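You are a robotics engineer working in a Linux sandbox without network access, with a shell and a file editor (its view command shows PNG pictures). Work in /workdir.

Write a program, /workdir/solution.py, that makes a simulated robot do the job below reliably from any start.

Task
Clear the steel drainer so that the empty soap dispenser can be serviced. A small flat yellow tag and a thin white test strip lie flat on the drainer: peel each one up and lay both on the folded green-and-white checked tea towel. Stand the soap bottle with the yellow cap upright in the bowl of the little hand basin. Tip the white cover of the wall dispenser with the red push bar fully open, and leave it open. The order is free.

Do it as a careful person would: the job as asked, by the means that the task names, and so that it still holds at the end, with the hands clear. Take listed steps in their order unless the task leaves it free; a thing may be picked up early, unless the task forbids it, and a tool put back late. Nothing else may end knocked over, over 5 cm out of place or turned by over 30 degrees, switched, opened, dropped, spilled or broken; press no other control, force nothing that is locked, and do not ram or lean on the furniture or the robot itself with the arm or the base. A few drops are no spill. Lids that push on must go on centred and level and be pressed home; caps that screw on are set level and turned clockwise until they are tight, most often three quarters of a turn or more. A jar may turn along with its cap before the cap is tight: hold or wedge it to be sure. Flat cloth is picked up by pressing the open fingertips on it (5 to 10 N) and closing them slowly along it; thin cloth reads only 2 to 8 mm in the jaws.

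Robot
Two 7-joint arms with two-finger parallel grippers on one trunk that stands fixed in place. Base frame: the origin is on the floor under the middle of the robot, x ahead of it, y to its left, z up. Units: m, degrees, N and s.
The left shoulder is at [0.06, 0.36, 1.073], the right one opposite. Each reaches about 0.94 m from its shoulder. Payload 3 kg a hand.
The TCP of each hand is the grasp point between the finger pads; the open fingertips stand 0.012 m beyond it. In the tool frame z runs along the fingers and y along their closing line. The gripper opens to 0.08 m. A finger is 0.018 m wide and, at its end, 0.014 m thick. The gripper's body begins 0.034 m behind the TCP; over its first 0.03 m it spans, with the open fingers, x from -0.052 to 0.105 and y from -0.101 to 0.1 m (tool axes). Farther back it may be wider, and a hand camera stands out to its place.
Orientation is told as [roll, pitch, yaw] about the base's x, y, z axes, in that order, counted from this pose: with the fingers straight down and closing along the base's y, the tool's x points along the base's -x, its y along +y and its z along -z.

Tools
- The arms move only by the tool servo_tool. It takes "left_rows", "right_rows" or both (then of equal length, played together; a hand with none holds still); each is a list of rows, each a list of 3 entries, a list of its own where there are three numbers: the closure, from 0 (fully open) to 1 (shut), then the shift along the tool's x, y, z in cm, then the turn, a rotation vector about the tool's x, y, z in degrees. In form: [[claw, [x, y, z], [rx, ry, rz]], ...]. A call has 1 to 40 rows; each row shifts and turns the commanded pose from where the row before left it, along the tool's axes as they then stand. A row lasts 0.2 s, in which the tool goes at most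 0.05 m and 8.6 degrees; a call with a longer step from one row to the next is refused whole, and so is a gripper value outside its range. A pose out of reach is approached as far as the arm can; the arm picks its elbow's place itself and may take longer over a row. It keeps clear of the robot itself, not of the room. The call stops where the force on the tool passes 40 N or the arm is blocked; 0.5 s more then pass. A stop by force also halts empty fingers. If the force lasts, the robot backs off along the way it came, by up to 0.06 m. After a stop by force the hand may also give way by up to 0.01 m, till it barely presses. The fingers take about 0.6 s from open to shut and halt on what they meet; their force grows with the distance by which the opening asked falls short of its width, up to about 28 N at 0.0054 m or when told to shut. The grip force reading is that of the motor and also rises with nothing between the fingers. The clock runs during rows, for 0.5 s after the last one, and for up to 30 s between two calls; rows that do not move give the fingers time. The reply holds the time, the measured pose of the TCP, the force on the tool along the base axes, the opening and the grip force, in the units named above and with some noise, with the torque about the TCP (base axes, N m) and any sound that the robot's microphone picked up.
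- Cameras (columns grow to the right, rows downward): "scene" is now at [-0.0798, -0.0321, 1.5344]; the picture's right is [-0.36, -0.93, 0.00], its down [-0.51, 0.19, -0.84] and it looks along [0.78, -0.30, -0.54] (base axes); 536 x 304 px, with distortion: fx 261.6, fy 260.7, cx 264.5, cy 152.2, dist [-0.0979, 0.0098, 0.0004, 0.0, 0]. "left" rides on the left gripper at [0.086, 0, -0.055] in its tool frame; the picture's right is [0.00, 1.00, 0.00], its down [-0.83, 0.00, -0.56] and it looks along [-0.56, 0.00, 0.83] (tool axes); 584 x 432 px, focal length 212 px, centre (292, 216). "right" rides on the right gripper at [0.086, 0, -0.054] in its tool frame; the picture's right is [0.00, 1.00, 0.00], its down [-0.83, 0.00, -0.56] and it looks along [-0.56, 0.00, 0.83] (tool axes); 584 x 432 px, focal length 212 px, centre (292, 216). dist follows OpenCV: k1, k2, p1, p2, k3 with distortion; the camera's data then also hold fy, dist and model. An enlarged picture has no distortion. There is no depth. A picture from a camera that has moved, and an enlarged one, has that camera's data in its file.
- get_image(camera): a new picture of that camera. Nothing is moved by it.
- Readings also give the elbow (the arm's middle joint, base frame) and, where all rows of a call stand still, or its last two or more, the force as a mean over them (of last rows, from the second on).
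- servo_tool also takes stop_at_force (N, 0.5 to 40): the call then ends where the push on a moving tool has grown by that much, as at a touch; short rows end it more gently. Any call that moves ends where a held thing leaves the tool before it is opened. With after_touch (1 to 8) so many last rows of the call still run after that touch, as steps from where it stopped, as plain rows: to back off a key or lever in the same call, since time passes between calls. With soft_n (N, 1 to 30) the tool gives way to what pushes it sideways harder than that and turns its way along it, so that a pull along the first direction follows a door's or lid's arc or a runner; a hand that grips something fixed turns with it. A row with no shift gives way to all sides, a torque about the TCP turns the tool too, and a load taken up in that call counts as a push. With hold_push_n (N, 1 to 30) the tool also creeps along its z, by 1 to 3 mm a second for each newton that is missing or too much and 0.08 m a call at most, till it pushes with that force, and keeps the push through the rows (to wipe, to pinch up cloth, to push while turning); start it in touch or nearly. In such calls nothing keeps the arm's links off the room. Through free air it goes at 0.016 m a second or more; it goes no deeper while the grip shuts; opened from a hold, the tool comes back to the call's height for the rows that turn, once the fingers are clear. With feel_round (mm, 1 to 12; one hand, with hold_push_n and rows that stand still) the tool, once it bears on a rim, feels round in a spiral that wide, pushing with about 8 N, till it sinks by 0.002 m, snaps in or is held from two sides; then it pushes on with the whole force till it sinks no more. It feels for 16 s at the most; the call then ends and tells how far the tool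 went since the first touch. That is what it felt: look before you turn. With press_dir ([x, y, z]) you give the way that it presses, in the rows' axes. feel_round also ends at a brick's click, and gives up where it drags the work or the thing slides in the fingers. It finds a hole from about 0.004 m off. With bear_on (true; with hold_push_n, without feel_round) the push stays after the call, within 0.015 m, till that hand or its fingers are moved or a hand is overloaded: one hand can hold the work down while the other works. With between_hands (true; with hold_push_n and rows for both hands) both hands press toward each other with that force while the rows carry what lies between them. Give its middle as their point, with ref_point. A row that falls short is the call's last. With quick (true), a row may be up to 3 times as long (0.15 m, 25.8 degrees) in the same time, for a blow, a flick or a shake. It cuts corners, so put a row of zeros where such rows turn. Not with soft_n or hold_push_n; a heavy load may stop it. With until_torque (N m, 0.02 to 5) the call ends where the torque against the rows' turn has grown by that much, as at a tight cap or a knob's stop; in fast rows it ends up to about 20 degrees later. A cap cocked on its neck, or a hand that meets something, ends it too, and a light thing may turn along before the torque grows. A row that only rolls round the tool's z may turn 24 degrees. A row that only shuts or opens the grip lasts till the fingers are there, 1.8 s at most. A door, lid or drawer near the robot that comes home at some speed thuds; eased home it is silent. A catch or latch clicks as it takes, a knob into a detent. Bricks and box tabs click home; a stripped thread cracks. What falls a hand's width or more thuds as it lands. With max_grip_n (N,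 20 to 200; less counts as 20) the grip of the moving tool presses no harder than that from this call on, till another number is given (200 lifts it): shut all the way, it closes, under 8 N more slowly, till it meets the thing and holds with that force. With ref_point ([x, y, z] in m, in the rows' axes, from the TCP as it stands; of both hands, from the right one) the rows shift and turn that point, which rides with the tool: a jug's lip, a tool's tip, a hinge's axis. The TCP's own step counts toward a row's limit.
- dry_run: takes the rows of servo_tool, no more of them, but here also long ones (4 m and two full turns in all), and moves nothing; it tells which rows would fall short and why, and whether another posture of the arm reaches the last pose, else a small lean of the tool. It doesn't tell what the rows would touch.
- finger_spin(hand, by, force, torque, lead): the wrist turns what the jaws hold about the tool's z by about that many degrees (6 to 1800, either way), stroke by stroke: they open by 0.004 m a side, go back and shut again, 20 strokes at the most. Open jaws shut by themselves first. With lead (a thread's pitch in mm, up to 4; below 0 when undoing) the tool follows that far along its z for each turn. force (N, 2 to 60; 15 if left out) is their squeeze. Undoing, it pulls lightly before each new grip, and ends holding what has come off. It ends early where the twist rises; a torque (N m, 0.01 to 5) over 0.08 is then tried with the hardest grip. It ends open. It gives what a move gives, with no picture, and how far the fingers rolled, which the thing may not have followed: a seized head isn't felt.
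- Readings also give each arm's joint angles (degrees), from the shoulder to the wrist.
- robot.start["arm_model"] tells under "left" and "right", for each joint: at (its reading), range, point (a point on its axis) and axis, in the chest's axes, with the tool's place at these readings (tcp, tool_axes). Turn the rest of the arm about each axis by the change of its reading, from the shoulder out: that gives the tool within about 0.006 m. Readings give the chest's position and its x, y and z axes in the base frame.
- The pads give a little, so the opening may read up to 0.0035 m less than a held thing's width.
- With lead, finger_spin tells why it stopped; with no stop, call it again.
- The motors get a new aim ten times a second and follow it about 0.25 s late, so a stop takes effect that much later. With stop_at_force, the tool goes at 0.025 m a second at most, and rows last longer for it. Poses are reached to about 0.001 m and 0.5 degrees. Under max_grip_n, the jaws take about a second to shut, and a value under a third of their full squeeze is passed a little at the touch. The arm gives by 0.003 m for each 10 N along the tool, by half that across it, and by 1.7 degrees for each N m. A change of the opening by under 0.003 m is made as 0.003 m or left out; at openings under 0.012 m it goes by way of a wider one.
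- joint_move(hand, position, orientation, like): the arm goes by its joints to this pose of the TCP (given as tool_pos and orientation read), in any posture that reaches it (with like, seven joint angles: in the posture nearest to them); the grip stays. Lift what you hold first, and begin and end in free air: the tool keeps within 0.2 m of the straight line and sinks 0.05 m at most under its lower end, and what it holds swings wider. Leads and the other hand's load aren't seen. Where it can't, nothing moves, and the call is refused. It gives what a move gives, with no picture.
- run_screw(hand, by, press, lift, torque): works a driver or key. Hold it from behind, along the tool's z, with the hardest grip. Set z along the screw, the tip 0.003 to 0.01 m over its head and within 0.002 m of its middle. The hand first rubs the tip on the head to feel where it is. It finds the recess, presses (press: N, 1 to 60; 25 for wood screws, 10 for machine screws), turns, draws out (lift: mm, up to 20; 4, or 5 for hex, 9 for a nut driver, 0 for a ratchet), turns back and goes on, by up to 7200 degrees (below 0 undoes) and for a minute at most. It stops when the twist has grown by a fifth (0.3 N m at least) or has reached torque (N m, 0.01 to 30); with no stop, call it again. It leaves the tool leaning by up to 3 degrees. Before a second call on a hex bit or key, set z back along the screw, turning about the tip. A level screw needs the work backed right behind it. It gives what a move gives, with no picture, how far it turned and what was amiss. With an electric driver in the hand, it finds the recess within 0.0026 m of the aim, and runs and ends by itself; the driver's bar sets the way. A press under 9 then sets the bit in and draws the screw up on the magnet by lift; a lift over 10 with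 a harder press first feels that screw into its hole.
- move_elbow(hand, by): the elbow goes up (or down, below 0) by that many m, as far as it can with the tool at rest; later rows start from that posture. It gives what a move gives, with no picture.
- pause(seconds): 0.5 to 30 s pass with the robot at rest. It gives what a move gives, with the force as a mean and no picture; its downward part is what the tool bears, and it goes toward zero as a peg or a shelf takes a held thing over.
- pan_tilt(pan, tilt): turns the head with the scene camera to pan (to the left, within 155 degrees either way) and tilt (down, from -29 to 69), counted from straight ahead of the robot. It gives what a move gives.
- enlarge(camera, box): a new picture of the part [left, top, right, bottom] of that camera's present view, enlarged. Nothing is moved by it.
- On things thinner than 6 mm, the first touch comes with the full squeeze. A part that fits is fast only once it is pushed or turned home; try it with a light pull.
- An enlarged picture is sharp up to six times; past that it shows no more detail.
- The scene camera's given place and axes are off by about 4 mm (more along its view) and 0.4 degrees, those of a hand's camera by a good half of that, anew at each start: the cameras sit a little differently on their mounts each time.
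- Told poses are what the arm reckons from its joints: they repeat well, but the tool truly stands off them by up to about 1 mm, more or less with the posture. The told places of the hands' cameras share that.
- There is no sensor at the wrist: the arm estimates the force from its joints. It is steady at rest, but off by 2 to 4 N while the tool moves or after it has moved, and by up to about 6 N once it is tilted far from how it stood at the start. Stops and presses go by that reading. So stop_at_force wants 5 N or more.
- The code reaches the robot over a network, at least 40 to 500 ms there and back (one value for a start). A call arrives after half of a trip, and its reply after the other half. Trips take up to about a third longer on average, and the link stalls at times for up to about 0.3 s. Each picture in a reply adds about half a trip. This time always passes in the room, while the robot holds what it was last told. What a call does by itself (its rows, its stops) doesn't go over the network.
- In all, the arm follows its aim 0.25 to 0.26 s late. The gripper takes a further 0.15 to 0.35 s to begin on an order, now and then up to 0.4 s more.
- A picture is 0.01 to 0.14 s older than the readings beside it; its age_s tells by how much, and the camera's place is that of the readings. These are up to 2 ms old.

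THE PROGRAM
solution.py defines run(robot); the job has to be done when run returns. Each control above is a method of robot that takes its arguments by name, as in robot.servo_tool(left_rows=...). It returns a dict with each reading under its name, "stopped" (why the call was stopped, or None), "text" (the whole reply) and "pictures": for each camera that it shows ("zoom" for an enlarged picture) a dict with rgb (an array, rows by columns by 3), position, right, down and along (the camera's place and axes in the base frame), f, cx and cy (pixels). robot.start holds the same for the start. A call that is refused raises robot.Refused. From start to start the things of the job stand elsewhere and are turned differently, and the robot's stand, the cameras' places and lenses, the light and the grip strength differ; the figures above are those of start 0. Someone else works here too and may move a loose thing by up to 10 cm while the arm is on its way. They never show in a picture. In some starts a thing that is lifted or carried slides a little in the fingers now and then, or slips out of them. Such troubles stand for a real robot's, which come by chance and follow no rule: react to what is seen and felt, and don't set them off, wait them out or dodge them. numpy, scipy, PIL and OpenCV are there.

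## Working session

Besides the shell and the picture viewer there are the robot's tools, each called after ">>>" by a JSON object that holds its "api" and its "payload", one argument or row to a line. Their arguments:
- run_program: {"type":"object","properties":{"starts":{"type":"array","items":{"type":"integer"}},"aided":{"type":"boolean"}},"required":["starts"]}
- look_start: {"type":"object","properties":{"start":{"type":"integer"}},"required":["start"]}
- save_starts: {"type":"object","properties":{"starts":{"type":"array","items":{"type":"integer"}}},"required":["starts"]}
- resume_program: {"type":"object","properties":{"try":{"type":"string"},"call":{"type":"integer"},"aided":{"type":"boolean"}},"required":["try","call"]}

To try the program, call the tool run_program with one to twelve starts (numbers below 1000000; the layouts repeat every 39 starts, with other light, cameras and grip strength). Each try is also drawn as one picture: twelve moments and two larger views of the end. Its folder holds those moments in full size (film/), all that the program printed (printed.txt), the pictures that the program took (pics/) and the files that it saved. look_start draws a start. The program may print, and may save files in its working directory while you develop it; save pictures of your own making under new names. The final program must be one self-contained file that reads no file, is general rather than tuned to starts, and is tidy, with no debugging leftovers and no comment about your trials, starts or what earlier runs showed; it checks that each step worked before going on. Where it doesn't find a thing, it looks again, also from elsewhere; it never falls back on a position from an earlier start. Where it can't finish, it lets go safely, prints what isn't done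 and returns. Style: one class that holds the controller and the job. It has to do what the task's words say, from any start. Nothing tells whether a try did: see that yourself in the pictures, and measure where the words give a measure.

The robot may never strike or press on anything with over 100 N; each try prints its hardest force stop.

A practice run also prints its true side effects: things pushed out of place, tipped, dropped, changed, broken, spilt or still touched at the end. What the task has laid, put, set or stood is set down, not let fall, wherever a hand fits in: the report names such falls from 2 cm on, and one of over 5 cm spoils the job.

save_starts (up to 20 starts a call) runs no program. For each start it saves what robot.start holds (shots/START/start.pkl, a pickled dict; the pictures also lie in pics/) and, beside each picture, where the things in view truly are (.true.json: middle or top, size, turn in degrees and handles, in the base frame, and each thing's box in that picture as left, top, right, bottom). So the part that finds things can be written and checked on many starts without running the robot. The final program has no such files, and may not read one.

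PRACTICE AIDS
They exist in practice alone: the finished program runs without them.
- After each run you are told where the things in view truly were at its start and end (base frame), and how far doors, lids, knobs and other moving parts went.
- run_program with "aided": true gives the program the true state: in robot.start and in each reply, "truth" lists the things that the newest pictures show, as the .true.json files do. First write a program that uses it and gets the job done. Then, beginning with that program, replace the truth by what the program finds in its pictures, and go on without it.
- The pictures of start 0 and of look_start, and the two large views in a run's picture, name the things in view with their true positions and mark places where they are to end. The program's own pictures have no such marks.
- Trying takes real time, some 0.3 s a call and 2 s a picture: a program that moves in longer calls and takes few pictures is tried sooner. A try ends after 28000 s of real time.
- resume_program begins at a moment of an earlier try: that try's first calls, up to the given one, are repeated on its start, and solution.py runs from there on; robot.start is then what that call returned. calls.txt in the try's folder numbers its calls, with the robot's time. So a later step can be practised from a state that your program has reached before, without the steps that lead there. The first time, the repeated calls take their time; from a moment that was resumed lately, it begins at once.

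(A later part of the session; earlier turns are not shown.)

```bash
cd /workdir; sed -n 420,860p solution.py
```

```text
class Job:
    """Sees, plans and moves; each step is checked, and tried again if it went wrong."""

    def __init__(self, robot):
        self.robot = robot
        self.state = robot.start
        self.random = np.random.default_rng(0)
        self.gap = {hand: FULL_GAP for hand in HANDS}
        self.boxes = dict(FURNITURE, bottle=OVER_DRAINER)
        self.rest = {hand: self.joints(hand) for hand in HANDS}
        self.busy = set(HANDS)      # the arms that are not at rest
        self.eye = robot.start["pictures"]["scene"]["position"]
        self.bars_axes = None       # the head's axes when it faces the dispensers
        self.mounts = {camera: np.zeros(3) for camera in ("scene", *HANDS)}     # how far off the cameras sit
        self.things = {}
        self.vouched = set()        # the things whose places a hand's camera has seen
        self.cover = 0.0            # how far the cover is open
        self.cramped = set()        # flat things that the fingers did not get down beside
        self.begun, self.spoilt = None, []      # the pose from which the last step began; those of failed ones
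        self.origin, self.axes = np.zeros(3), np.eye(3)     # the room frame in the base frame

    # ------------------------------------------------------------------ readings

    def call(self, control, **arguments):
        reply = getattr(self.robot, control)(**arguments)
        if "left_tool_pos" in reply:
            self.state = reply
        return reply

    def in_room(self, point):
        return (np.asarray(point) - self.origin) @ self.axes

    def joints(self, hand):
        return np.radians(self.state[hand + "_joint angles"])

    def pose(self, hand):
        R = Rotation.from_euler("xyz", self.state[hand + "_orientation"], degrees=True).as_matrix()
        return self.in_room(self.state[hand + "_tool_pos"]), self.axes.T @ R @ FINGERS_DOWN

    def opening(self, hand):
        return self.state[hand + "_finger_gap"]

    # ------------------------------------------------------------------ kinematics

    @staticmethod
    def side(hand):
        return -1 if hand == "left" else 1

    def shoulder(self, hand):
        return self.in_room(SHOULDER * [1, self.side(hand), 1])

    def links(self, hand, q):
        """Origins and axes of the seven links; the last one's are the tool's."""
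        R, axes = self.axes.T, []
        for i in range(7):
            R = R @ (turn(1, q[..., i]) if i % 2 else turn(2, self.side(hand) * q[..., i]))
            axes.append(R)
        shoulder = np.broadcast_to(self.shoulder(hand), R.shape[:-1])
        elbow = shoulder + axes[2] @ UPPER_ARM
        wrist = elbow + axes[3] @ FOREARM
        tcp = wrist + axes[5] @ WRIST_TO_TCP
        return np.stack([shoulder] * 3 + [elbow, wrist, wrist, tcp], -2), np.stack(axes, -3)

    def postures(self, hand, pose, count=16):
        """Up to so many sets of joint angles that put the tool at this pose."""
        side = self.side(hand)
        q7 = np.arange(Q_MIN[6], Q_MAX[6], np.radians(1.5))
        R6 = pose[1] @ turn(2, -side * q7)
        reach = pose[0] - R6 @ WRIST_TO_TCP - self.shoulder(hand)
        a, b = np.linalg.norm(UPPER_ARM), np.linalg.norm(FOREARM)
        straight = np.arctan2(UPPER_ARM[0], UPPER_ARM[2]) - np.arctan2(FOREARM[0], FOREARM[2])
        with np.errstate(invalid="ignore"):
            q4 = straight + np.arccos(((reach ** 2).sum(-1) - a * a - b * b) / (2 * a * b))
            from4, from6 = turn(1, -q4) @ UPPER_ARM + FOREARM, np.einsum("nij,ni->nj", R6, reach)
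            twist = np.arcsin(-from6[:, 1] / from4[:, 0])
        found = []
        for q5 in (twist, wrap(np.pi - twist)):
            q6 = np.arctan2(from4[:, 0] * np.cos(q5), from4[:, 2]) - np.arctan2(from6[:, 0], from6[:, 2])
            q6 = wrap(q6 - np.pi / 2) + np.pi / 2
            R3 = self.axes @ R6 @ turn(1, -q6) @ turn(2, -q5) @ turn(1, -q4)
            for s in (1, -1):
                q1 = np.arctan2(s * R3[:, 1, 2], s * R3[:, 0, 2])
                q2 = s * np.arccos(np.clip(R3[:, 2, 2], -1, 1))
                q3 = np.arctan2(s * R3[:, 2, 1], -s * R3[:, 2, 0])
                found.append(np.stack([side * q1, q2, side * q3, q4, side * q5, q6, q7], -1))
        q = np.concatenate(found)
        q = q[self.play(q) > np.radians(8)]
        if len(q) > count:
            along = np.cumsum(np.minimum(np.linalg.norm(np.diff(q, axis=0, prepend=q[:1]), axis=1), 0.5))
            q = q[np.unique(np.searchsorted(along, np.linspace(0, along[-1], count)))]
        return q

    @staticmethod
    def play(q):
        """How far the joints are from their ends, and the elbow from being straight."""
        ends = np.minimum(q - Q_MIN, Q_MAX - q).min(-1)
        return np.minimum(ends, q[..., 3] - np.radians(34))

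    def follow(self, hand, q, p, R):
        """The joint angles that the servo goes to from q for a nearby pose, and by what it misses."""
        for _ in range(3):
            origins, axes = self.links(hand, q)
            spin = np.stack([axes[:, i, :, 1] if i % 2 else self.side(hand) * axes[:, i, :, 2]
                             for i in range(7)], 1)
            J = np.concatenate([np.cross(spin, origins[:, 6:] - origins), 0.3 * spin], -1)
            miss = np.concatenate([p - origins[:, 6], 0.15 * np.cross(axes[:, 6], R, axis=1).sum(-1)], -1)
            soft = np.radians(25)
            relief = 0.15 * (np.maximum(Q_MIN + soft - q, 0) - np.maximum(q - Q_MAX + soft, 0))
            rest = miss - np.einsum("nji,nj->ni", J, relief)
            gain = np.linalg.solve(J.transpose(0, 2, 1) @ J + 2e-5 * np.eye(6), rest[..., None])
            q = q + np.clip(relief + (J @ gain)[..., 0], -0.3, 0.3)
        return q, np.linalg.norm(miss, axis=-1)

    def balls(self, hand, q):
        """The middles of the balls that cover the arm."""
        origins, axes = self.links(hand, q)
        link = BALLS[:, 0].astype(int)
        offsets = BALLS[:, 1:4] * [1, self.side(hand), 1]
        return origins[..., link, :] + (axes[..., link, :, :] @ offsets[..., None])[..., 0]

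    def clearance(self, hand, q, at_work=False, ignore=()):
        """The least distance of the arm from the furniture and the rest of the robot.

        At work the fingers are meant to touch things, and the other arm stands at rest.
        """
        count = len(BALLS) - (FINGER_BALLS if at_work else 0)
        centres, radii = self.balls(hand, q)[:, :count].astype(np.float32), BALLS[:count, 4]
        least = np.full(len(q), np.inf)
        for name, box in self.boxes.items():
            if name not in ignore:
                low, high = np.float32(box[0::2]), np.float32(box[1::2])
                out = centres - np.clip(centres, low, high)
                gaps = np.sqrt(np.einsum("nbi,nbi->nb", out, out)) - radii
                least = np.minimum(least, gaps[:, SHOULDER_BALLS:].min(-1))

        def apart(points, sizes, others, other_sizes):
            squares = ((points ** 2).sum(-1)[..., None] + (others ** 2).sum(-1)[..., None, :]
                       - 2 * points @ np.swapaxes(others, -1, -2))
            return (np.sqrt(np.abs(squares)) - sizes[:, None] - other_sizes).min((-1, -2))

        other = HANDS[hand == "left"]
        other_q = self.rest[other] if at_work else self.joints(other)
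        body = np.vstack([self.balls(other, other_q), self.in_room(MAST[:, :3]),
                          self.shoulder(other) - 0.17 * UP])
        body_radii = np.concatenate([BALLS[:, 4], MAST[:, 3], [0.08]])
        mount = centres[:, :SHOULDER_BALLS].mean(1, keepdims=True) - 0.15 * UP
        own = np.concatenate([centres[:, :UPPER_ARM_BALLS], mount], 1)
        own_radii = np.append(radii[:UPPER_ARM_BALLS], 0.075)
        wrist = slice(FIRST_WRIST_BALL, None)
        return np.minimum.reduce([least, apart(centres, radii, body, body_radii) - 0.03,
                                  apart(centres[:, wrist], radii[wrist], own, own_radii)])

    # ------------------------------------------------------------------ planning

    def rehearse(self, hand, q, ways, ignore=()):
        """Least clearance and joint play of the arm along ways (lists of poses), one from each q."""
        distinct = {id(way): way for way in ways}
        index = np.array([list(distinct).index(id(way)) for way in ways])
        room, play = self.clearance(hand, q, True, ignore), self.play(q)
        q = q.copy()
        for leg in range(1, len(ways[0])):
            count = max(steps(way[leg - 1], way[leg], 0.035, 0.2) for way in distinct.values())
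            poses = [between(way[leg - 1], way[leg], count) for way in distinct.values()]
            p, R = (np.array([pose[k] for pose in poses]) for k in (0, 1))
            for i in range(count):
                alive = np.flatnonzero((room > 0) & (play > 0))
                if not len(alive):
                    return room, play
                q[alive], miss = self.follow(hand, q[alive], p[index[alive], i], R[index[alive], i])
                room[alive] = np.minimum(room[alive], self.clearance(hand, q[alive], True, ignore))
                play[alive] = np.minimum(play[alive], np.where(miss < 0.001, self.play(q[alive]), -1))
        return room, play

    def choose(self, options, ignore=(), from_here=False):
        """The best of the options (dicts with hand, way and cost) and the posture to begin it in."""
        best, best_cost = None, np.inf
        for option, pose in product(options, self.spoilt):
            option["cost"] += steps(option["way"][0], pose, 0.06, 0.2) == 1
        options = sorted(options, key=lambda option: option["cost"])
        options = [option for option in options if self.within_reach(option["hand"], option["way"])]
        for first in range(0, len(options), 24):
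            if options[first]["cost"] > best_cost - 0.15:
                break
            for hand in HANDS:
                pairs = [(option, q) for option in options[first:first + 24] if option["hand"] == hand
                         for q in ([self.joints(hand)] if from_here else self.postures(hand, option["way"][0]))]
                if not pairs:
                    continue
                q = np.array([pair[1] for pair in pairs])
                room, play = self.rehearse(hand, q, [pair[0]["way"] for pair in pairs], ignore)
                cost = (np.array([pair[0]["cost"] for pair in pairs])
                        + 4 * np.clip(1 - room / 0.03, 0, 1) ** 2 + 0.5 * np.clip(1 - room / 0.08, 0, 1)
                        + 3 * np.clip(1 - play / np.radians(24), 0, 1) ** 2
                        + 2 * np.clip(-np.radians(35) - q[:, 1], 0, None)
                        + 0.08 * np.linalg.norm(q - self.joints(hand), axis=1))
                cost[(room < 0.004) | (play < np.radians(5))] = np.inf
                k = np.argmin(cost)
                if cost[k] < best_cost:
                    best, best_cost = dict(pairs[k][0], q=q[k], room=room[k], play=play[k]), cost[k]
        return best

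    def within_reach(self, hand, way):
        """A quick test that the arm is long enough for all poses of a way."""
        for p, R in way:
            flange = p - WRIST_TO_TCP[2] * R[:, 2] - self.shoulder(hand)
            along = flange @ R[:, 2]
            across = np.sqrt(max(flange @ flange - along ** 2, 0)) + WRIST_TO_TCP[0]
            if np.hypot(along, across) > 0.716:
                return False
        return True

    def route(self, hand, goal):
        """Postures that lead clear of everything from the present one to the goal."""
        start = self.joints(hand)
        ends = np.array([start, goal])
        end_room = self.clearance(hand, ends)

        def free(a, b):
            q = a + np.linspace(0, 1, 2 + int(np.abs(b - a).max() / 0.04))[:, None] * (b - a)
            near = end_room - 0.003 + 0.08 * np.linalg.norm(q[:, None] - ends, axis=-1)
            return (self.clearance(hand, q) >= np.minimum(near.min(-1), 0.045)).all()

        def trace(tree, k):
            return [] if k is None else trace(tree, tree[k][1]) + [tree[k][0]]

        def extend(tree, target):
            k = int(np.argmin([np.linalg.norm(node[0] - target) for node in tree]))
            while True:
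                distance = np.linalg.norm(target - tree[k][0])
                q = tree[k][0] + (target - tree[k][0]) * min(1, 0.6 / max(distance, 1e-9))
                if not free(tree[k][0], q):
                    return k, False
                tree.append((q, k))
                k = len(tree) - 1
                if distance <= 0.6:
                    return k, True

        trees, path = ([(start, None)], [(goal, None)]), [start, goal] if free(start, goal) else None
        for attempt in range(1500):
            if path:
                break
            grown, other = trees[attempt % 2], trees[1 - attempt % 2]
            target = start + self.random.random() * (goal - start) + self.random.normal(0, 0.3 + attempt / 300, 7)
            k, _ = extend(grown, np.clip(target, Q_MIN + [0.3, 1.0, 0.3, 0.7, 0.3, 0.3, 0.3], Q_MAX - 0.3))
            m, joined = extend(other, grown[k][0])
            if joined:
                path = trace(grown, k) + trace(other, m)[-2::-1]
                path = path[::-1] if attempt % 2 else path
        if not path:
            raise Trouble(f"no free way for the {hand} arm")
        short, i = [start], 0
        while i < len(path) - 1:
            i = next((j for j in range(len(path) - 1, i + 1, -1) if free(path[i], path[j])), i + 1)
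            short.append(path[i])
        return short

    # ------------------------------------------------------------------ moving

    def travel(self, hand, goal):
        """Goes by the joints to a posture, in legs so short that the arm keeps to the planned way."""
        for longest in np.radians([26, 18, 12, 12]):
            path, stops = self.route(hand, goal), []
            for a, b in zip(path, path[1:]):
                q = np.linspace(a, b, 200)
                elbow, wrist, tool = -np.diff(self.links(hand, q)[0][:, (3, 4, 6), 2], axis=0).T
                sag = np.maximum(elbow, wrist) - np.maximum(tool, 0)
                legs = np.cumsum(np.maximum(np.abs(q[1] - q[0]).max(), sag / SAG) / longest)
                stops += list(q[1:][np.searchsorted(legs, np.linspace(0, legs[-1], 2 + int(legs[-1]))[1:])])
            if all(self.leg(hand, q) for q in stops):
                return
        raise Trouble(f"the {hand} arm does not reach the planned posture")

    def leg(self, hand, q):
        """One joint move; tells whether the arm came to the posture."""
        origins, axes = self.links(hand, q)
        R = self.axes @ axes[6] @ FINGERS_DOWN
        yaw = np.arctan2(R[1, 0], R[0, 0])
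        R = turn(2, -yaw) @ R
        angles = np.degrees([np.arctan2(-R[1, 2], R[1, 1]), np.arctan2(-R[2, 0], R[0, 0]), yaw])
        try:
            reply = self.call("joint_move", hand=hand, position=(self.origin + self.axes @ origins[6]).tolist(),
                              orientation=angles.tolist(), like=np.degrees(q).tolist())
        except self.robot.Refused:
            return False
        if reply["stopped"]:
            raise Trouble(f"the {hand} arm was stopped: {reply['stopped']}")
        return np.linalg.norm(self.links(hand, self.joints(hand))[0] - origins, axis=1).max() < 0.035

    def servo(self, hand, way, length=0.03, angle=0.1, **options):
        """Moves the tool through the poses in straight lines; tells why it was stopped, if it was."""
        claw = float(np.clip(1 - self.gap[hand] / FULL_GAP, 0, 1))
        rows, last = [], self.pose(hand)
        for pose in way:
            for p, R in zip(*between(last, pose, steps(last, pose, length, angle))):
                swing = Rotation.from_matrix(last[1].T @ R).as_rotvec(degrees=True)
                rows.append([claw, (100 * (p - last[0]) @ last[1]).tolist(), swing.tolist()])
                last = p, R
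        for first in range(0, len(rows), 40):
            stopped = self.call("servo_tool", **{hand + "_rows": rows[first:first + 40]}, **options)["stopped"]
            if stopped:
                return stopped
        return None

    def glide(self, hand, way, length=0.03, angle=0.1):
        """Moves the tool through free air and checks that it got there."""
        stopped = self.servo(hand, way, length, angle)
        if stopped or steps(self.pose(hand), way[-1], 0.006, 0.06) > 1:
            raise Trouble(f"the {hand} hand fell short ({stopped or 'out of reach'})")

    def set_gap(self, hand, gap, **options):
        self.gap[hand] = gap
        claw = float(np.clip(1 - gap / FULL_GAP, 0, 1))
        self.call("servo_tool", **{hand + "_rows": [[claw, [0, 0, 0], [0, 0, 0]]] * 2}, **options)

    # ------------------------------------------------------------------ taking pictures

    def view(self, picture, camera, carrier):
        """A picture with its camera's true place, and the axes of what carries it, in the room frame."""
        axes = np.array([picture[axis] for axis in ("right", "down", "along")]).T
        return dict(picture, position=self.in_room(picture["position"]) + carrier @ self.mounts[camera],
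                    axes=self.axes.T @ axes, carrier=carrier, free=np.ones(picture["rgb"].shape[:2], np.uint8))

    def snap(self, hand):
        """A picture of a hand's camera, with the gripper marked as in the way."""
        picture = self.call("get_image", camera=hand)["pictures"][hand]
        p, R = self.pose(hand)
        view = self.view(picture, hand, R)
        finger = FINGER + [0, self.opening(hand) / 2, 0]
        for part in (finger, finger * [1, -1, 1], PALM):
            corners = np.clip(project(view, p + part @ R.T), -3000, 3000).astype(np.int32)
            cv2.fillConvexPoly(view["free"], cv2.convexHull(corners), 0)
        return view

    def head_view(self, pan, tilt, towards=None):
        """Turns the head and takes a picture, enlarged to the given lines of sight (in the base frame)."""
        scene, tilt = self.robot.start["pictures"]["scene"], np.clip(tilt, *np.radians([-29, 69]))
        self.call("pan_tilt", pan=float(np.degrees(pan)), tilt=float(np.degrees(tilt)))
        head, size = turn(2, pan) @ turn(1, tilt), scene["rgb"].shape[1::-1]
        box = [(0, 0), size]
        if towards is not None:
            ahead, left, up = (towards @ head).T
            flat = np.stack([-left, -up], -1) / ahead[:, None]
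            flat *= 1 + scene.get("dist", [0])[0] * np.minimum((flat ** 2).sum(-1, keepdims=True), 1.5)
            pixels = scene["f"] * flat + [scene["cx"], scene["cy"]]
            box = np.clip([pixels.min(0) - 8, pixels.max(0) + 8], 0, size)
        picture = self.call("enlarge", camera="scene", box=np.ravel(box).astype(int).tolist())["pictures"]["zoom"]
        self.eye = picture["position"]
        return self.view(picture, "scene", self.axes.T @ head)

    def gaze(self, points):
        """An enlarged picture of the points, with the head turned to them."""
        towards = unit((np.asarray(points) - self.in_room(self.eye)) @ self.axes.T)
        middle = unit(towards.mean(0))
        return self.head_view(np.arctan2(middle[1], middle[0]), -np.arcsin(middle[2]), towards)

    def blocked(self, hand, q, points):
        """Whether the arm, in each of these postures, stands between the head and each of the points."""
        eye = self.in_room(self.eye)
        centres = self.balls(hand, q) - eye
        along = np.clip(centres @ unit(points - eye).T, 0, None)
        beside = np.sqrt(np.abs((centres ** 2).sum(-1)[..., None] - along ** 2)) - BALLS[:, 4, None]
        return beside.min(-2) < 0.025

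    # ------------------------------------------------------------------ the room and the cover

    def calibrate_hands(self):
        """Measures how each hand's camera sits on its mount."""
        for hand in HANDS:
            view = self.view(self.robot.start["pictures"][hand], hand, self.pose(hand)[1])
            error, fit = mount_error(view, self.pose(hand))
            if fit > 0.6:
                self.mounts[hand] = error

    def find_room(self):
        """Fits the room frame to the dispensers' push bars and to the straight edges round them."""
        along = self.robot.start["pictures"]["scene"]["along"]
        for aside, tilt in product(np.radians([0, -45, 45, -90, 90]), np.radians([30, 10])):
            view = self.head_view(np.arctan2(along[1], along[0]) + aside, tilt)
            pair = bar_pair(view)
            if pair:
                break
        else:
            raise Trouble("the dispensers are nowhere to be seen")
        self.origin, yaw = pair
        self.axes = turn(2, yaw + squareness(dict(view, axes=turn(2, -yaw) @ view["axes"]))[2])
        view = self.gaze(list(product([-0.1], (-0.26, 0.08), (1.13, 1.23))))
        shift = displacement(view, [("red", BAR), ("blue", BAR + TO_BLUE_BAR)])
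        self.bars_axes = view["carrier"]
        if shift is not None:
            self.origin = self.origin + self.axes[:, :2] @ shift[:2]
            self.mounts["scene"] = -shift[2] * UP @ self.bars_axes

    def check_room(self):
        """Has a hand look at the red bar, for the head's camera is not exact enough."""
        options = []
        for hand, yaw, lean, distance in product(HANDS, np.radians([0, -20, 20, -40, 40]),
                                                 np.radians([25, 35, 45]), (0.24, 0.3)):
            R = downward(yaw, lean)
            camera = BAR.mean(0) - distance * downward(yaw, lean + CAMERA_LEAN)[:, 2]
            options.append(dict(hand=hand, way=[(camera - R @ CAMERA, R)], gap=FULL_GAP,
                                cost=abs(yaw) + lean + 5 * distance))
        self.refine_room(self.take_up(self.choose(options), "look at the dispenser"))

    def read_cover(self, view):
        """Takes the cover's opening from where a picture shows its bar, if it does."""
        angles = np.radians(np.arange(0, 95, 0.5))
        fits = [(np.abs(misfit(view, red_bar(angle), patch)).mean() / np.ptp(patch, axis=0).max(), angle)
                for patch in patches(view, "red") for angle in angles]
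        miss, angle = min(fits, default=(1, 0))
        if miss < 0.12:
            self.cover = angle if angle > np.radians(4) else 0.0

    def refine_room(self, hand):
        """Shifts the room frame to where a hand's camera sees the red bar from close by."""
        view = self.snap(hand)
        if "cover" in self.boxes:
            self.read_cover(view)
            return
        shift = displacement(view, [("red", BAR)])
        if shift is None:
            raise Trouble("the hand does not see the red bar")
        shift[2] = 0
        self.origin = self.origin + self.axes @ shift
        self.mounts["scene"] = self.mounts["scene"] + shift @ self.bars_axes

    # ------------------------------------------------------------------ the loose things

    def may_be(self, view, name, thing):
        """Whether the thing can rest where it seems to be."""
        pixel = project(view, thing.at + LOOKS[name].height * UP)
        x0, x1, y0, y1 = BASIN if thing.at[2] < DRAINER_Z - 0.05 else DRAINER
        if not ((0 < pixel).all() and (pixel < view["rgb"].shape[1::-1]).all()
                and x0 - 0.02 < thing.at[0] < x1 + 0.02 and y0 - 0.02 < thing.at[1] < y1 + 0.05):
            return False
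        if name not in FLAT or "towel" not in self.things:
            return True
        sight = thing.at - view["position"]
        crossing = view["position"] + sight * (TOWEL_Z - view["position"][2]) / sight[2]
        off_towel = outside(crossing, self.things["towel"], *SIZES["towel"][:2])
```

```bash
cd /workdir; sed -n 860,1340p solution.py
```

```text
        off_towel = outside(crossing, self.things["towel"], *SIZES["towel"][:2])
        return (off_towel if towel_high(thing) else -off_towel) < 0.012     # at the edge it may lie aslant

    def sightings(self, view, name, around, radius):
        """The places near a point where a picture may show a thing, with their scores, best first."""
        levels, towel = [DRAINER_Z], self.things.get("towel")
        if name == "bottle":
            levels.append(BASIN_FLOOR[2])
        elif name in FLAT and towel and np.linalg.norm((towel.at - around)[:2]) < 1.5 * radius + 0.11:
            levels.append(TOWEL_Z)
        return sorted(((score, thing) for level in levels
                       for score, thing in candidates(view, name, np.append(around[:2], level), radius)
                       if self.may_be(view, name, thing)), key=lambda sighting: -sighting[0])

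    def recognise(self, view, name, around, radius):
        """The score and the exact place of a thing near a point, or None; the known place is preferred."""
        known = self.things.get(name)

        def expected(thing):
            return known is not None and np.linalg.norm(thing.at - known.at) < 0.016

        def least(thing):
            if expected(thing):
                return max(LOOKS[name].sure - 0.15, HIDDEN + 0.05)
            return LOOKS[name].sure + 0.15 * towel_high(thing)      # the towel's check may deceive

        good = [(score, thing) for score, thing in self.sightings(view, name, around, radius) if score > least(thing)]
        if not good:
            return None
        score, thing = max(good, key=lambda sighting: sighting[0] + 0.08 * expected(sighting[1]))
        thing = sharpen(view, name, thing)
        if known is not None:
            thing = Thing(thing.at, known.yaw + wrap(thing.yaw - known.yaw, np.radians(min(LOOKS[name].period, 180))))
        return score, thing

    def refind(self, view, name):
        """Finds a known thing again in a picture of a hand's camera, and what lies on it."""
        known = self.things[name]
        found = self.recognise(view, name, known.at, 0.13)
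        self.vouched.discard(name)
        if found is None:
            del self.things[name]
            raise Trouble(f"the hand does not see the {name} where it was")
        riders = [flat for flat in FLAT if name == "towel" and self.on_towel(flat)]
        self.things[name] = thing = found[1]
        self.vouched.add(name)
        for flat in riders:
            at, yaw = self.things[flat]
            self.things[flat] = Thing(carried((at, np.eye(3)), known, thing)[0], yaw + thing.yaw - known.yaw)
            found = self.recognise(view, flat, self.things[flat].at, 0.04)
            self.vouched.discard(flat)
            if found:
                self.things[flat] = found[1]
                self.vouched.add(flat)
        return thing

    def inspect(self, name, at):
        """Looks closely with the head for a thing at a place."""
        reach = SIZES[name][0] / 2 + 0.045
        view = self.gaze(outline(Thing(at + LOOKS[name].height * UP, 0.0), 2 * reach, 2 * reach))
        return self.recognise(view, name, at, 0.06)

    def scan(self, name, overview):
        """Looks closely at the likeliest places of a thing in a picture of the whole drainer."""
        hints = [hint for tile in tiles(3) for hint in self.sightings(overview, name, tile, 0.125)]
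        places = []
        for score, thing in sorted(hints, key=lambda hint: -hint[0]):
            if score > 0.25 and len(places) < 4 and all(np.linalg.norm(thing.at - place) > 0.04 for place in places):
                places.append(thing.at)
        if name == "bottle":
            places += [BASIN_FLOOR + [0, y, 0] for y in (-0.05, 0.05)]
        best = None
        for place in places:
            found = self.inspect(name, place)
            if found and (best is None or found[0] > best[0]):
                best = found
            if best and best[0] > min(LOOKS[name].sure + 0.2, 0.9):
                break
        return best

    def survey(self):
        """Looks with the head how everything stands; what it does not make out stays as a hand saw it."""
        overview = None
        for name in SIZES:
            known = self.things.get(name)
            found = known and self.inspect(name, known.at)
            if not found and not (known and name in self.vouched):
                self.things.pop(name, None)
                overview = overview or self.gaze(list(product(DRAINER[:2], DRAINER[2:], (DRAINER_Z, 1.06))))
                found = self.scan(name, overview)
            if found:
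                self.things[name] = found[1]
        self.boxes.pop("bottle", None)
        if "bottle" in self.undone():
            self.boxes["bottle"] = OVER_DRAINER
        if "cover" in self.boxes:
            self.read_cover(self.gaze(np.vstack([red_bar(angle) for angle in np.radians([-5, 45, 95])])))

    def search(self, name):
        """Looks for a thing with a hand's camera, from over one part of the drainer after another."""
        places = np.vstack([tiles(2), BASIN_FLOOR]) if name == "bottle" else tiles(2)
        in_sight = ~np.any([self.blocked(hand, self.joints(hand), places) for hand in HANDS], 0)
        for place in places[np.argsort(in_sight, kind="stable")]:
            options = []
            for hand, yaw, lean in product(HANDS, np.radians(range(0, 360, 30)), np.radians([0, 20])):
                pose = raised((np.append(place[:2], DRAINER_Z) - 0.05 * heading(yaw), downward(yaw, lean)), 0, 0.24)
                options.append(dict(hand=hand, way=[pose], cost=lean, gap=FULL_GAP))
            plan = self.choose(options)
            if plan:
                view = self.snap(self.take_up(plan, f"look for the {name}"))
                found = [self.recognise(view, name, place + [x, y, 0], 0.11) for x, y in product((-0.1, 0.1), repeat=2)]
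                if any(found):
                    self.things[name] = max(filter(None, found), key=lambda sighting: sighting[0])[1]
                    self.vouched.add(name)
                    return
        raise Trouble(f"the {name} is nowhere to be seen")

    # ------------------------------------------------------------------ resting and taking up work

    def choose_rests(self):
        """Finds postures in which the arms leave the work free and in the head's sight."""
        work = np.array([*product(np.linspace(*DRAINER[:2], 5), np.linspace(*DRAINER[2:], 5), [DRAINER_Z]),
                         *product(BASIN[:2], BASIN[2:], [DRAINER_Z]),
                         *[self.hook(angle) for angle in np.linspace(0, FULLY_OPEN, 4)]])
        q = np.radians([(swing, tilt, 0, bend, 0, min(180 - tilt - bend, 140), -30)
                        for swing, tilt, bend in product(range(-135, 16, 15), range(-60, 31, 15), range(60, 141, 15))])
        for hand in HANDS:
            wrist = self.balls(hand, q)[:, FIRST_WRIST_BALL:, None, :2]
            apart = np.linalg.norm(wrist - work[:, :2], axis=-1).min((1, 2))
            cost = (self.blocked(hand, q, work).sum(-1) + 100 * np.clip(0.08 - self.clearance(hand, q), 0, None)
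                    + 10 * np.clip(0.2 - apart, 0, None) + 0.6 * np.linalg.norm(q - np.radians(READY), axis=1)
                    + 2 * np.clip(-np.radians(35) - q[:, 1], 0, None))
            self.rest[hand] = q[np.argmin(cost)]

    def park(self, hand):
        if hand in self.busy:
            self.travel(hand, self.rest[hand])
            self.busy.remove(hand)

    def take_up(self, plan, what):
        """Brings the hand of a plan to the beginning of its way."""
        if plan is None:
            raise Trouble(f"neither arm can {what}")
        hand, self.begun = plan["hand"], plan["way"][0]
        self.park(HANDS[hand == "left"])
        self.busy.add(hand)
        self.travel(hand, plan["q"])
        self.set_gap(hand, plan["gap"])
        return hand

    def approach(self, name, planner):
        """Brings a hand close over a thing, till its camera twice finds it in one place; gives the plan."""
        for _ in range(4):
            plan = planner()
            hand = self.take_up(plan, STEPS[name])
            planned, last = self.things[name], None
            for _ in range(4):
                seen = self.refind(self.snap(hand), name)
                grasp = carried(plan["way"][1], planned, seen)
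                if steps(grasp, plan["way"][1], 0.03, 0.25) > 1:
                    break
                if last is not None and steps(grasp, last, 0.006, 0.07) == 1:
                    self.glide(hand, [raised(grasp, 0.022)], 0.02)
                    return dict(plan, way=[grasp, raised(grasp, CARRY), *plan["way"][3:]])
                self.glide(hand, [raised(grasp, 0.045)], 0.02)
                last = grasp
            self.glide(hand, plan["way"][:1])
            self.refind(self.snap(hand), name)
        del self.things[name]
        raise Trouble(f"the {name} does not stay in place")

    def touch_down(self, hand, pose):
        """Lowers the tool gently to a touch; gives its height over the pose then, or None."""
        for height, step in ((0.005, 0.003), (-0.008, 0.0015)):
            if self.servo(hand, [raised(pose, height)], step, stop_at_force=5):
                return self.pose(hand)[0][2] - pose[0][2]
        return None

    def carry(self, hand, name, width, way):
        """Moves a held thing along a way and checks that it is still between the fingers."""
        self.servo(hand, way, 0.02, 0.08)
        if not -0.005 < self.opening(hand) - width < 0.004:
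            raise Trouble(f"the {name} is not in the fingers")
        if steps(self.pose(hand), way[-1], 0.008, 0.06) > 1:
            raise Trouble(f"the {hand} hand fell short with the {name}")

    def let_go(self, hand):
        """Sets down whatever the hand holds, and draws the hand out of the work."""
        self.call("pause", seconds=1)
        if self.gap[hand] == 0 and self.opening(hand) > 0.004:
            self.servo(hand, [raised(self.pose(hand), -0.2)], 0.005, stop_at_force=5)
            self.set_gap(hand, min(self.opening(hand) + 0.014, FULL_GAP))
        p, R = self.pose(hand)
        if R[0, 2] > 0.8 and p[0] > -0.3 and abs(p[1]) < 0.05:
            self.servo(hand, [(np.append(-0.33 if "cover" in self.boxes else min(p[0], -0.22), p[1:]), R)], 0.01)
        elif p[2] < 1.08:
            self.servo(hand, [raised((p, R), 1.08 - p[2])], 0.02)

    # ------------------------------------------------------------------ the bottle

    def plan_bottle(self):
        bottle, options = self.things["bottle"], []
        level = bottle.at[2] + CARRY
        stops = [np.array([x, y, level]) for x, y in BASIN_APPROACH if bottle.at[1] > y]
        for hand, yaw, lean, swing, aside in product(HANDS, np.radians(range(0, 360, 20)), LEANS,
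                                                     np.radians([0, -35, -70, 35]), (-0.025, -0.055, 0.005)):
            height = SIZES["bottle"][2] - CAP_HEIGHT + tips_below(lean)
            grasp = bottle.at + height * UP, downward(yaw, lean)
            spot = Thing(BASIN_FLOOR + [0, aside, 0], bottle.yaw + swing)
            place = carried(grasp, bottle, spot)
            way = [raised(grasp, 0.06, 0.03), grasp, raised(grasp, CARRY),
                   *[(stop + height * UP, place[1]) for stop in stops], raised(place, level - BASIN_FLOOR[2]), place]
            cost = lean_cost(lean) + 0.2 * abs(swing + 0.4) + 8 * abs(aside + 0.025)
            options.append(dict(hand=hand, way=way, cost=cost, gap=0.07, spot=spot))
        return self.choose(options, ["bottle"])

    def move_bottle(self):
        """Takes the bottle by its cap, carries it round the spout and lowers it till it stands."""
        plan = self.approach("bottle", self.plan_bottle)
        hand, (grasp, *over, place) = plan["hand"], plan["way"]
        if self.servo(hand, [grasp], 0.005, stop_at_force=8):
            raise Trouble("the fingers met something over the bottle")
        self.set_gap(hand, 0)
        del self.things["bottle"]
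        self.carry(hand, "bottle", CAP_WIDTH, over[:1])
        self.carry(hand, "bottle", CAP_WIDTH, [*over[1:], raised(place, 0.03)])
        height = self.touch_down(hand, place)
        if height is None or height > 0.016:
            raise Trouble("the bottle did not meet the floor of the basin")
        self.set_gap(hand, 0.06)
        self.glide(hand, [over[-1]])
        view, self.things["bottle"] = self.snap(hand), plan["spot"]
        self.glide(hand, [over[-2]])
        self.refind(view, "bottle")

    # ------------------------------------------------------------------ the tag and the strip

    def on_towel(self, name):
        """Whether a flat thing lies well on the towel, and the strip not across the tag."""
        if name not in self.things or "towel" not in self.things:
            return False
        thing = self.things[name]
        edge = outline(thing, *SIZES[name][:2])
        if name == "strip" and self.on_towel("tag"):
            if outside(edge, self.things["tag"], *SIZES["tag"][:2]).min() < -0.006:
                return False
        middle, *over = outside(np.vstack([thing.at, edge]), self.things["towel"], *SIZES["towel"][:2])
        return middle < -0.012 and max(over) < OVERHANG[name] + 0.013

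    def room_for(self, points, name):
        """How far points on the drainer are from its rims and from the other things on it."""
        x, y = points[..., 0], points[..., 1]
        room = np.minimum.reduce([x - DRAINER[0], DRAINER[1] - x, y - DRAINER[2], DRAINER[3] - y])
        for other, thing in self.things.items():
            if other != name and not (other == "towel" and towel_high(self.things[name])):
                room = np.minimum(room, outside(points, thing, *SIZES[other][:2]))
        return room.min(-1)

    def pinches(self, name, thing):
        """The best places along a flat thing for the fingers: shift, room round the fingers, cost."""
        length, width, _ = SIZES[name]
        shifts = np.array([0, -0.15, 0.15, -0.3, 0.3]) * length
        places = Thing(thing.at + shifts[:, None] * heading(thing.yaw), thing.yaw)
        room = self.room_for(fingerprints(places, width + 0.016), name)
        cost = 15 * np.abs(shifts) + 100 * np.clip(0.012 - room, 0, None)
        return [(shifts[k], room[k], cost[k]) for k in np.argsort(cost)[:3] if room[k] > 0]

    def spots(self, name, hand, shift):
        """Places on the towel for a flat thing that is held so far along it, with their costs."""
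        towel, (length, width, _) = self.things["towel"], SIZES[name]
        other = "strip" if name == "tag" else "tag"
        along, across = np.array(list(product(np.linspace(-0.03, 0.03, 7), np.linspace(-0.048, 0.048, 25)))).T
        for yaw in towel.yaw + np.radians(range(0, 360, 15)):
            at = towel.at + SIZES["towel"][2] * UP + np.stack([along, across, 0 * along], -1) @ turn(2, yaw).T
            held = at + shift * heading(yaw)
            edge = outline(Thing(at, yaw), length, width)
            over = outside(edge, towel, *SIZES["towel"][:2]).max(-1)
            cost = (50 * np.clip(over + (0.014 if name == "tag" else 0.004), 0, None) + 3 * np.hypot(along, across)
                    + 4 * np.clip(np.linalg.norm(held - self.shoulder(hand), axis=-1) - 0.75, 0, None))
            cost[over > OVERHANG[name]] = np.inf
            if self.on_towel(other):
                points = np.concatenate([edge, fingerprints(Thing(held, yaw), width + 0.01)], -2)
                apart = outside(points, self.things[other], *SIZES[other][:2]).min(-1)
                cost += np.where(apart > 0.004, 60 * np.clip(0.012 - apart, 0, None), np.inf)
            else:
                cost += 80 * np.clip(0.016 + width / 2 - np.abs(across), 0, None)
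            for half in (across < 0, across >= 0):
                k = np.argmin(np.where(half, cost, np.inf))
                if half[k] and cost[k] < np.inf:
                    yield Thing(at[k], yaw), cost[k]

    def ways_to_towel(self, grasp, thing, spots):
        """The ways on from a lifted flat thing to spots on the towel, each with its spot and cost."""
        for spot, cost in spots:
            place = carried(grasp, thing, spot)
            way = [raised(place, DRAINER_Z + CARRY - TOWEL_Z), place, raised(place, 0.04, 0.06)]
            yield way, spot, cost + 0.15 * abs(wrap(spot.yaw - thing.yaw))

    def plan_flat(self, name):
        thing, options = self.things[name], []
        for hand, (shift, _, pinch_cost) in product(HANDS, self.pinches(name, thing)):
            spots = list(self.spots(name, hand, shift))
            for flip, lean in product((0, np.pi), LEANS):
                at = thing.at + shift * heading(thing.yaw) + tips_below(lean) * UP
                grasp = at, downward(thing.yaw + flip, lean)
                start = [raised(grasp, 0.07, 0.03), grasp, raised(grasp, CARRY)]
                options += [dict(hand=hand, way=start + way, gap=SIZES[name][1] + 0.016, shift=shift,
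                                 cost=cost + pinch_cost + lean_cost(lean))
                            for way, _, cost in self.ways_to_towel(grasp, thing, spots)]
        return self.choose(options)

    def move_flat(self, name):
        """Pinches a flat thing by its edges, with the fingertips on the steel, and lays it on the towel."""
        if name in self.cramped or not self.pinches(name, self.things[name]):
            self.slide(name)
        plan = self.approach(name, lambda: self.plan_flat(name))
        hand, (grasp, lifted, *onward), width = plan["hand"], plan["way"], SIZES[name][1]
        height = self.touch_down(hand, grasp)
        if height is None or height > 0.005:
            self.cramped.add(name)
            raise Trouble(f"the fingers did not get down beside the {name}")
        self.set_gap(hand, 0)
        thing = self.things.pop(name)
        self.carry(hand, name, width, [lifted])
        for _ in range(4):
            self.carry(hand, name, width, onward[:1])
            planned = self.things["towel"]
            towel = self.refind(self.snap(hand), "towel")
            spots = self.spots(name, hand, plan["shift"])
            best = self.choose([dict(hand=hand, way=[self.pose(hand), *way], spot=spot,
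                                     cost=cost + steps(way[0], onward[0], 0.01, 0.1) / 20)
                                for way, spot, cost in self.ways_to_towel(grasp, thing, spots)], from_here=True)
            if best is None:
                raise Trouble(f"the {hand} hand cannot bring the {name} to the towel")
            onward = best["way"][1:]
            if np.linalg.norm(towel.at - planned.at) < 0.025:
                break
        self.carry(hand, name, width, onward[:1])
        height = self.touch_down(hand, onward[1])
        if height is None:
            raise Trouble(f"the {name} did not meet the towel")
        self.set_gap(hand, width + 0.01)
        self.servo(hand, [raised(self.pose(hand), 0.02), onward[2]], 0.02)
        self.things[name] = best["spot"]
        self.refind(self.snap(hand), "towel")

    def slide(self, name):
        """Draws a flat thing, under the shut fingertips, to where there is room to pinch it."""
        def plan():
            thing, options = self.things[name], []
            for angle in np.radians(range(0, 360, 30)):
                way_out = 0.035 * heading(angle)
                end = Thing(thing.at + way_out, thing.yaw)
                room = min(self.room_for(fingerprints(end, SIZES[name][1] + 0.016), name),
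                           self.room_for(outline(end, *SIZES[name][:2]), name))
                for hand, flip, lean in product(HANDS, np.radians([0, 90, 180, 270]), LEANS[:3]):
                    press = thing.at + (SIZES[name][2] + tips_below(lean)) * UP, downward(thing.yaw + flip, lean)
                    drawn = press[0] + way_out, press[1]
                    way = [raised(press, 0.07, 0.03), press, press, drawn, raised(drawn, 0.07, 0.03)]
                    options.append(dict(hand=hand, way=way, cost=60 * (0.04 - min(room, 0.04)) + abs(lean), gap=0))
            return self.choose(options)

        self.cramped.discard(name)
        best = self.approach(name, plan)
        hand, (press, _, drawn, clear) = best["hand"], best["way"]
        if self.touch_down(hand, press) is None:
            raise Trouble(f"the fingers did not meet the {name}")
        p, R = self.pose(hand)
        self.servo(hand, [(np.append(drawn[0][:2], p[2]), R)], 0.004, hold_push_n=6)
        self.glide(hand, [raised(self.pose(hand), 0.02), clear])
        self.refind(self.snap(hand), name)

    # ------------------------------------------------------------------ the cover

    @staticmethod
    def hook(angle):
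        """Where the TCP of level fingers is that bear the cover by its bar, at this opening."""
        return HINGE + turn(1, angle) @ (BAR_EDGE - HINGE) - [0.004 * np.sin(angle), 0, FINGER_HALF_WIDTH]

    def cover_way(self, R, count):
        """In under the bar, up along its arc and out again."""
        under = self.hook(self.cover) - (0.014 + 0.02 * np.sin(self.cover)) * UP
        arc = [self.hook(angle) for angle in np.linspace(self.cover, FULLY_OPEN, count)]
        return [(p, R) for p in (under - [0.13, 0, 0], under, *arc, arc[-1] - [0.09, 0, 0])]

    def plan_cover(self):
        options = []
        for hand, yaw, rise, roll in product(HANDS, np.radians([0, -12, 12, -24, 24]), np.radians([0, 8]),
                                             np.radians([0, -15, 15])):
            R = downward(yaw, np.pi / 2 + rise) @ turn(2, np.pi + roll)
            options.append(dict(hand=hand, way=self.cover_way(R, 4), cost=2 * (abs(yaw) + rise + abs(roll)), gap=0))
        return self.choose(options, ["soap dispenser", "cover"])

    def open_cover(self):
        """Lifts the cover on the shut fingers, from under its bar, till it meets its stop."""
        plan = self.plan_cover()
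        hand = self.take_up(plan, STEPS["cover"])
        self.refine_room(hand)
        before, under, *arc, _ = self.cover_way(plan["way"][0][1], 18)
        self.glide(hand, [before, raised(under, 0, 0.05)])
        if self.servo(hand, [under], 0.005, stop_at_force=8):
            raise Trouble("the fingers met something under the cover")
        self.boxes["cover"] = OPEN_COVER
        if self.servo(hand, arc[:-1], 0.008):
            raise Trouble("the cover is stuck")
        self.servo(hand, [arc[-1], (self.hook(FULLY_OPEN + 0.05), arc[-1][1])], 0.002, stop_at_force=6)
        p, R = self.pose(hand)
        self.servo(hand, [(p - [0.025, 0, 0.001], R)], 0.003)
        self.glide(hand, [(p - [0.09, 0, 0], R)], 0.02)
        self.read_cover(self.snap(hand))

    # ------------------------------------------------------------------ the job

    def work(self, name):
        """Does one step of the job, after a search for what the head did not find for it."""
        if name == "cover":
            self.open_cover()
            return
        for needed in ("towel", name) if name in FLAT else (name,):
            if needed not in self.things:
                self.search(needed)
        if name not in self.undone():
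            return
        if name == "bottle":
            self.move_bottle()
        else:
            self.move_flat(name)

    def undone(self):
        """The steps that the latest pictures do not show as done."""
        bottle = self.things.get("bottle")
        done = {"bottle": bottle is not None and bottle.at[2] < BASIN_FLOOR[2] + 0.01,
                "tag": self.on_towel("tag"), "strip": self.on_towel("strip"),
                "cover": self.cover > FULLY_OPEN - np.radians(5)}
        return [name for name in STEPS if not done[name]]

    def attempt(self, step, *arguments):
        """Tries a step; after trouble it frees the hands, so that the step can be tried again."""
        self.begun = None
        try:
            step(*arguments)
            return True
        except (Trouble, self.robot.Refused) as trouble:
            print(f"Trouble: {trouble}.")
            self.spoilt += [self.begun] if self.begun else []
            for hand in self.busy:
                self.let_go(hand)
            return False

    def run(self):
        tries = Counter()
        try:
            self.calibrate_hands()
            self.find_room()
            self.choose_rests()
            for _ in range(3):
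                if self.attempt(self.check_room):
                    break
            while True:
                for hand in HANDS:
                    self.attempt(self.park, hand)
                self.attempt(self.survey)
                due = [name for name in self.undone() if tries[name] < TRIES]
                if not due:
                    break
                tries[due[0]] += 1
                self.attempt(self.work, due[0])
        except (Trouble, self.robot.Refused) as trouble:
            print(f"Giving up: {trouble}.")
        for name in self.undone():
            print(f"Not done: {STEPS[name]}.")
        if not self.undone():
            print("The job is done.")


def run(robot):
    Job(robot).run()
```

```bash
cd /workdir; cut -c1-170 runs/032_start1006/calls.txt | head -150
```

```text
1 1.4 s pan_tilt
2 1.9 s enlarge
3 3.9 s pan_tilt
4 4.3 s enlarge
5 6.1 s joint_move
6 7.6 s joint_move
7 9.4 s joint_move
8 11.1 s joint_move
9 12.7 s joint_move
10 15.2 s joint_move
11 17.2 s servo_tool
12 17.8 s get_image
13 19.7 s joint_move
14 21.4 s joint_move
15 23.0 s joint_move
16 24.6 s joint_move
17 26.4 s joint_move
18 28.0 s joint_move
19 29.7 s joint_move
20 32.1 s joint_move
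21 34.0 s pan_tilt
22 34.4 s enlarge
23 36.9 s pan_tilt
24 37.3 s enlarge
25 39.3 s pan_tilt
26 39.7 s enlarge
27 42.1 s pan_tilt
28 42.5 s enlarge
29 47.8 s pan_tilt
30 48.2 s enlarge
31 61.2 s joint_move
32 63.1 s joint_move
33 65.6 s joint_move
34 68.2 s joint_move
35 70.7 s servo_tool
36 71.1 s get_image
37 72.8 s servo_tool
38 73.3 s get_image
39 74.9 s servo_tool
40 76.8 s servo_tool
41 78.8 s servo_tool
42 80.2 s servo_tool
43 87.0 s servo_tool
44 89.9 s servo_tool
45 92.2 s servo_tool
46 94.0 s servo_tool
47 96.1 s servo_tool
48 96.5 s get_image
49 98.5 s servo_tool
50 100.2 s joint_move
51 102.0 s joint_move
52 103.6 s joint_move
53 105.3 s joint_move
54 106.7 s pan_tilt
55 107.2 s enlarge
56 109.4 s pan_tilt
57 109.9 s enlarge
58 112.3 s pan_tilt
59 112.8 s enlarge
60 114.6 s pan_tilt
61 115.1 s enlarge
62 118.0 s joint_move
63 120.4 s joint_move
64 123.2 s servo_tool
65 123.6 s get_image
66 125.3 s servo_tool
67 125.8 s get_image
68 127.4 s servo_tool
69 129.5 s servo_tool
70 131.9 s servo_tool
71 133.8 s servo_tool
72 136.0 s servo_tool
73 136.4 s get_image
74 138.6 s pause
75 140.2 s servo_tool
76 142.9 s joint_move
77 144.9 s joint_move
78 146.4 s pan_tilt
79 146.8 s enlarge
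80 149.1 s pan_tilt
81 149.5 s enlarge
82 152.0 s pan_tilt
83 152.4 s enlarge
84 154.1 s pan_tilt
85 154.6 s enlarge
86 158.2 s joint_move
87 160.8 s joint_move
88 162.2 s servo_tool
89 162.6 s get_image
90 164.4 s servo_tool
91 164.8 s get_image
92 166.4 s servo_tool
93 168.5 s servo_tool
94 170.8 s servo_tool
95 173.5 s servo_tool
96 175.2 s servo_tool
97 175.6 s get_image
98 177.8 s pause
99 179.3 s servo_tool
100 181.8 s joint_move
101 184.5 s joint_move
102 186.0 s pan_tilt
103 186.4 s enlarge
104 188.7 s pan_tilt
105 189.2 s enlarge
106 191.5 s pan_tilt
107 191.9 s enlarge
108 193.7 s pan_tilt
109 194.1 s enlarge
110 196.6 s joint_move
111 198.3 s joint_move
112 200.0 s joint_move
113 201.7 s joint_move
114 203.6 s servo_tool
115 204.1 s get_image
116 205.9 s servo_tool
117 206.3 s get_image
118 207.9 s servo_tool
119 210.0 s servo_tool
120 212.4 s servo_tool
121 215.1 s servo_tool
122 216.8 s servo_tool
123 217.2 s get_image
124 221.4 s joint_move
125 223.0 s joint_move
126 224.6 s joint_move
127 226.3 s joint_move
128 228.3 s servo_tool
129 228.8 s get_image
130 230.6 s servo_tool
131 231.1 s get_image
132 232.7 s servo_tool
133 234.8 s servo_tool
134 236.6 s servo_tool
135 238.3 s servo_tool
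136 239.6 s servo_tool
137 241.5 s pause
138 244.0 s servo_tool
139 245.5 s joint_move
140 247.1 s joint_move
141 248.7 s joint_move
142 250.4 s joint_move
143 252.8 s joint_move
144 254.4 s joint_move
145 256.1 s joint_move
146 257.6 s pan_tilt
147 258.0 s enlarge
148 260.3 s pan_tilt
149 260.8 s enlarge
150 263.0 s pan_tilt
```

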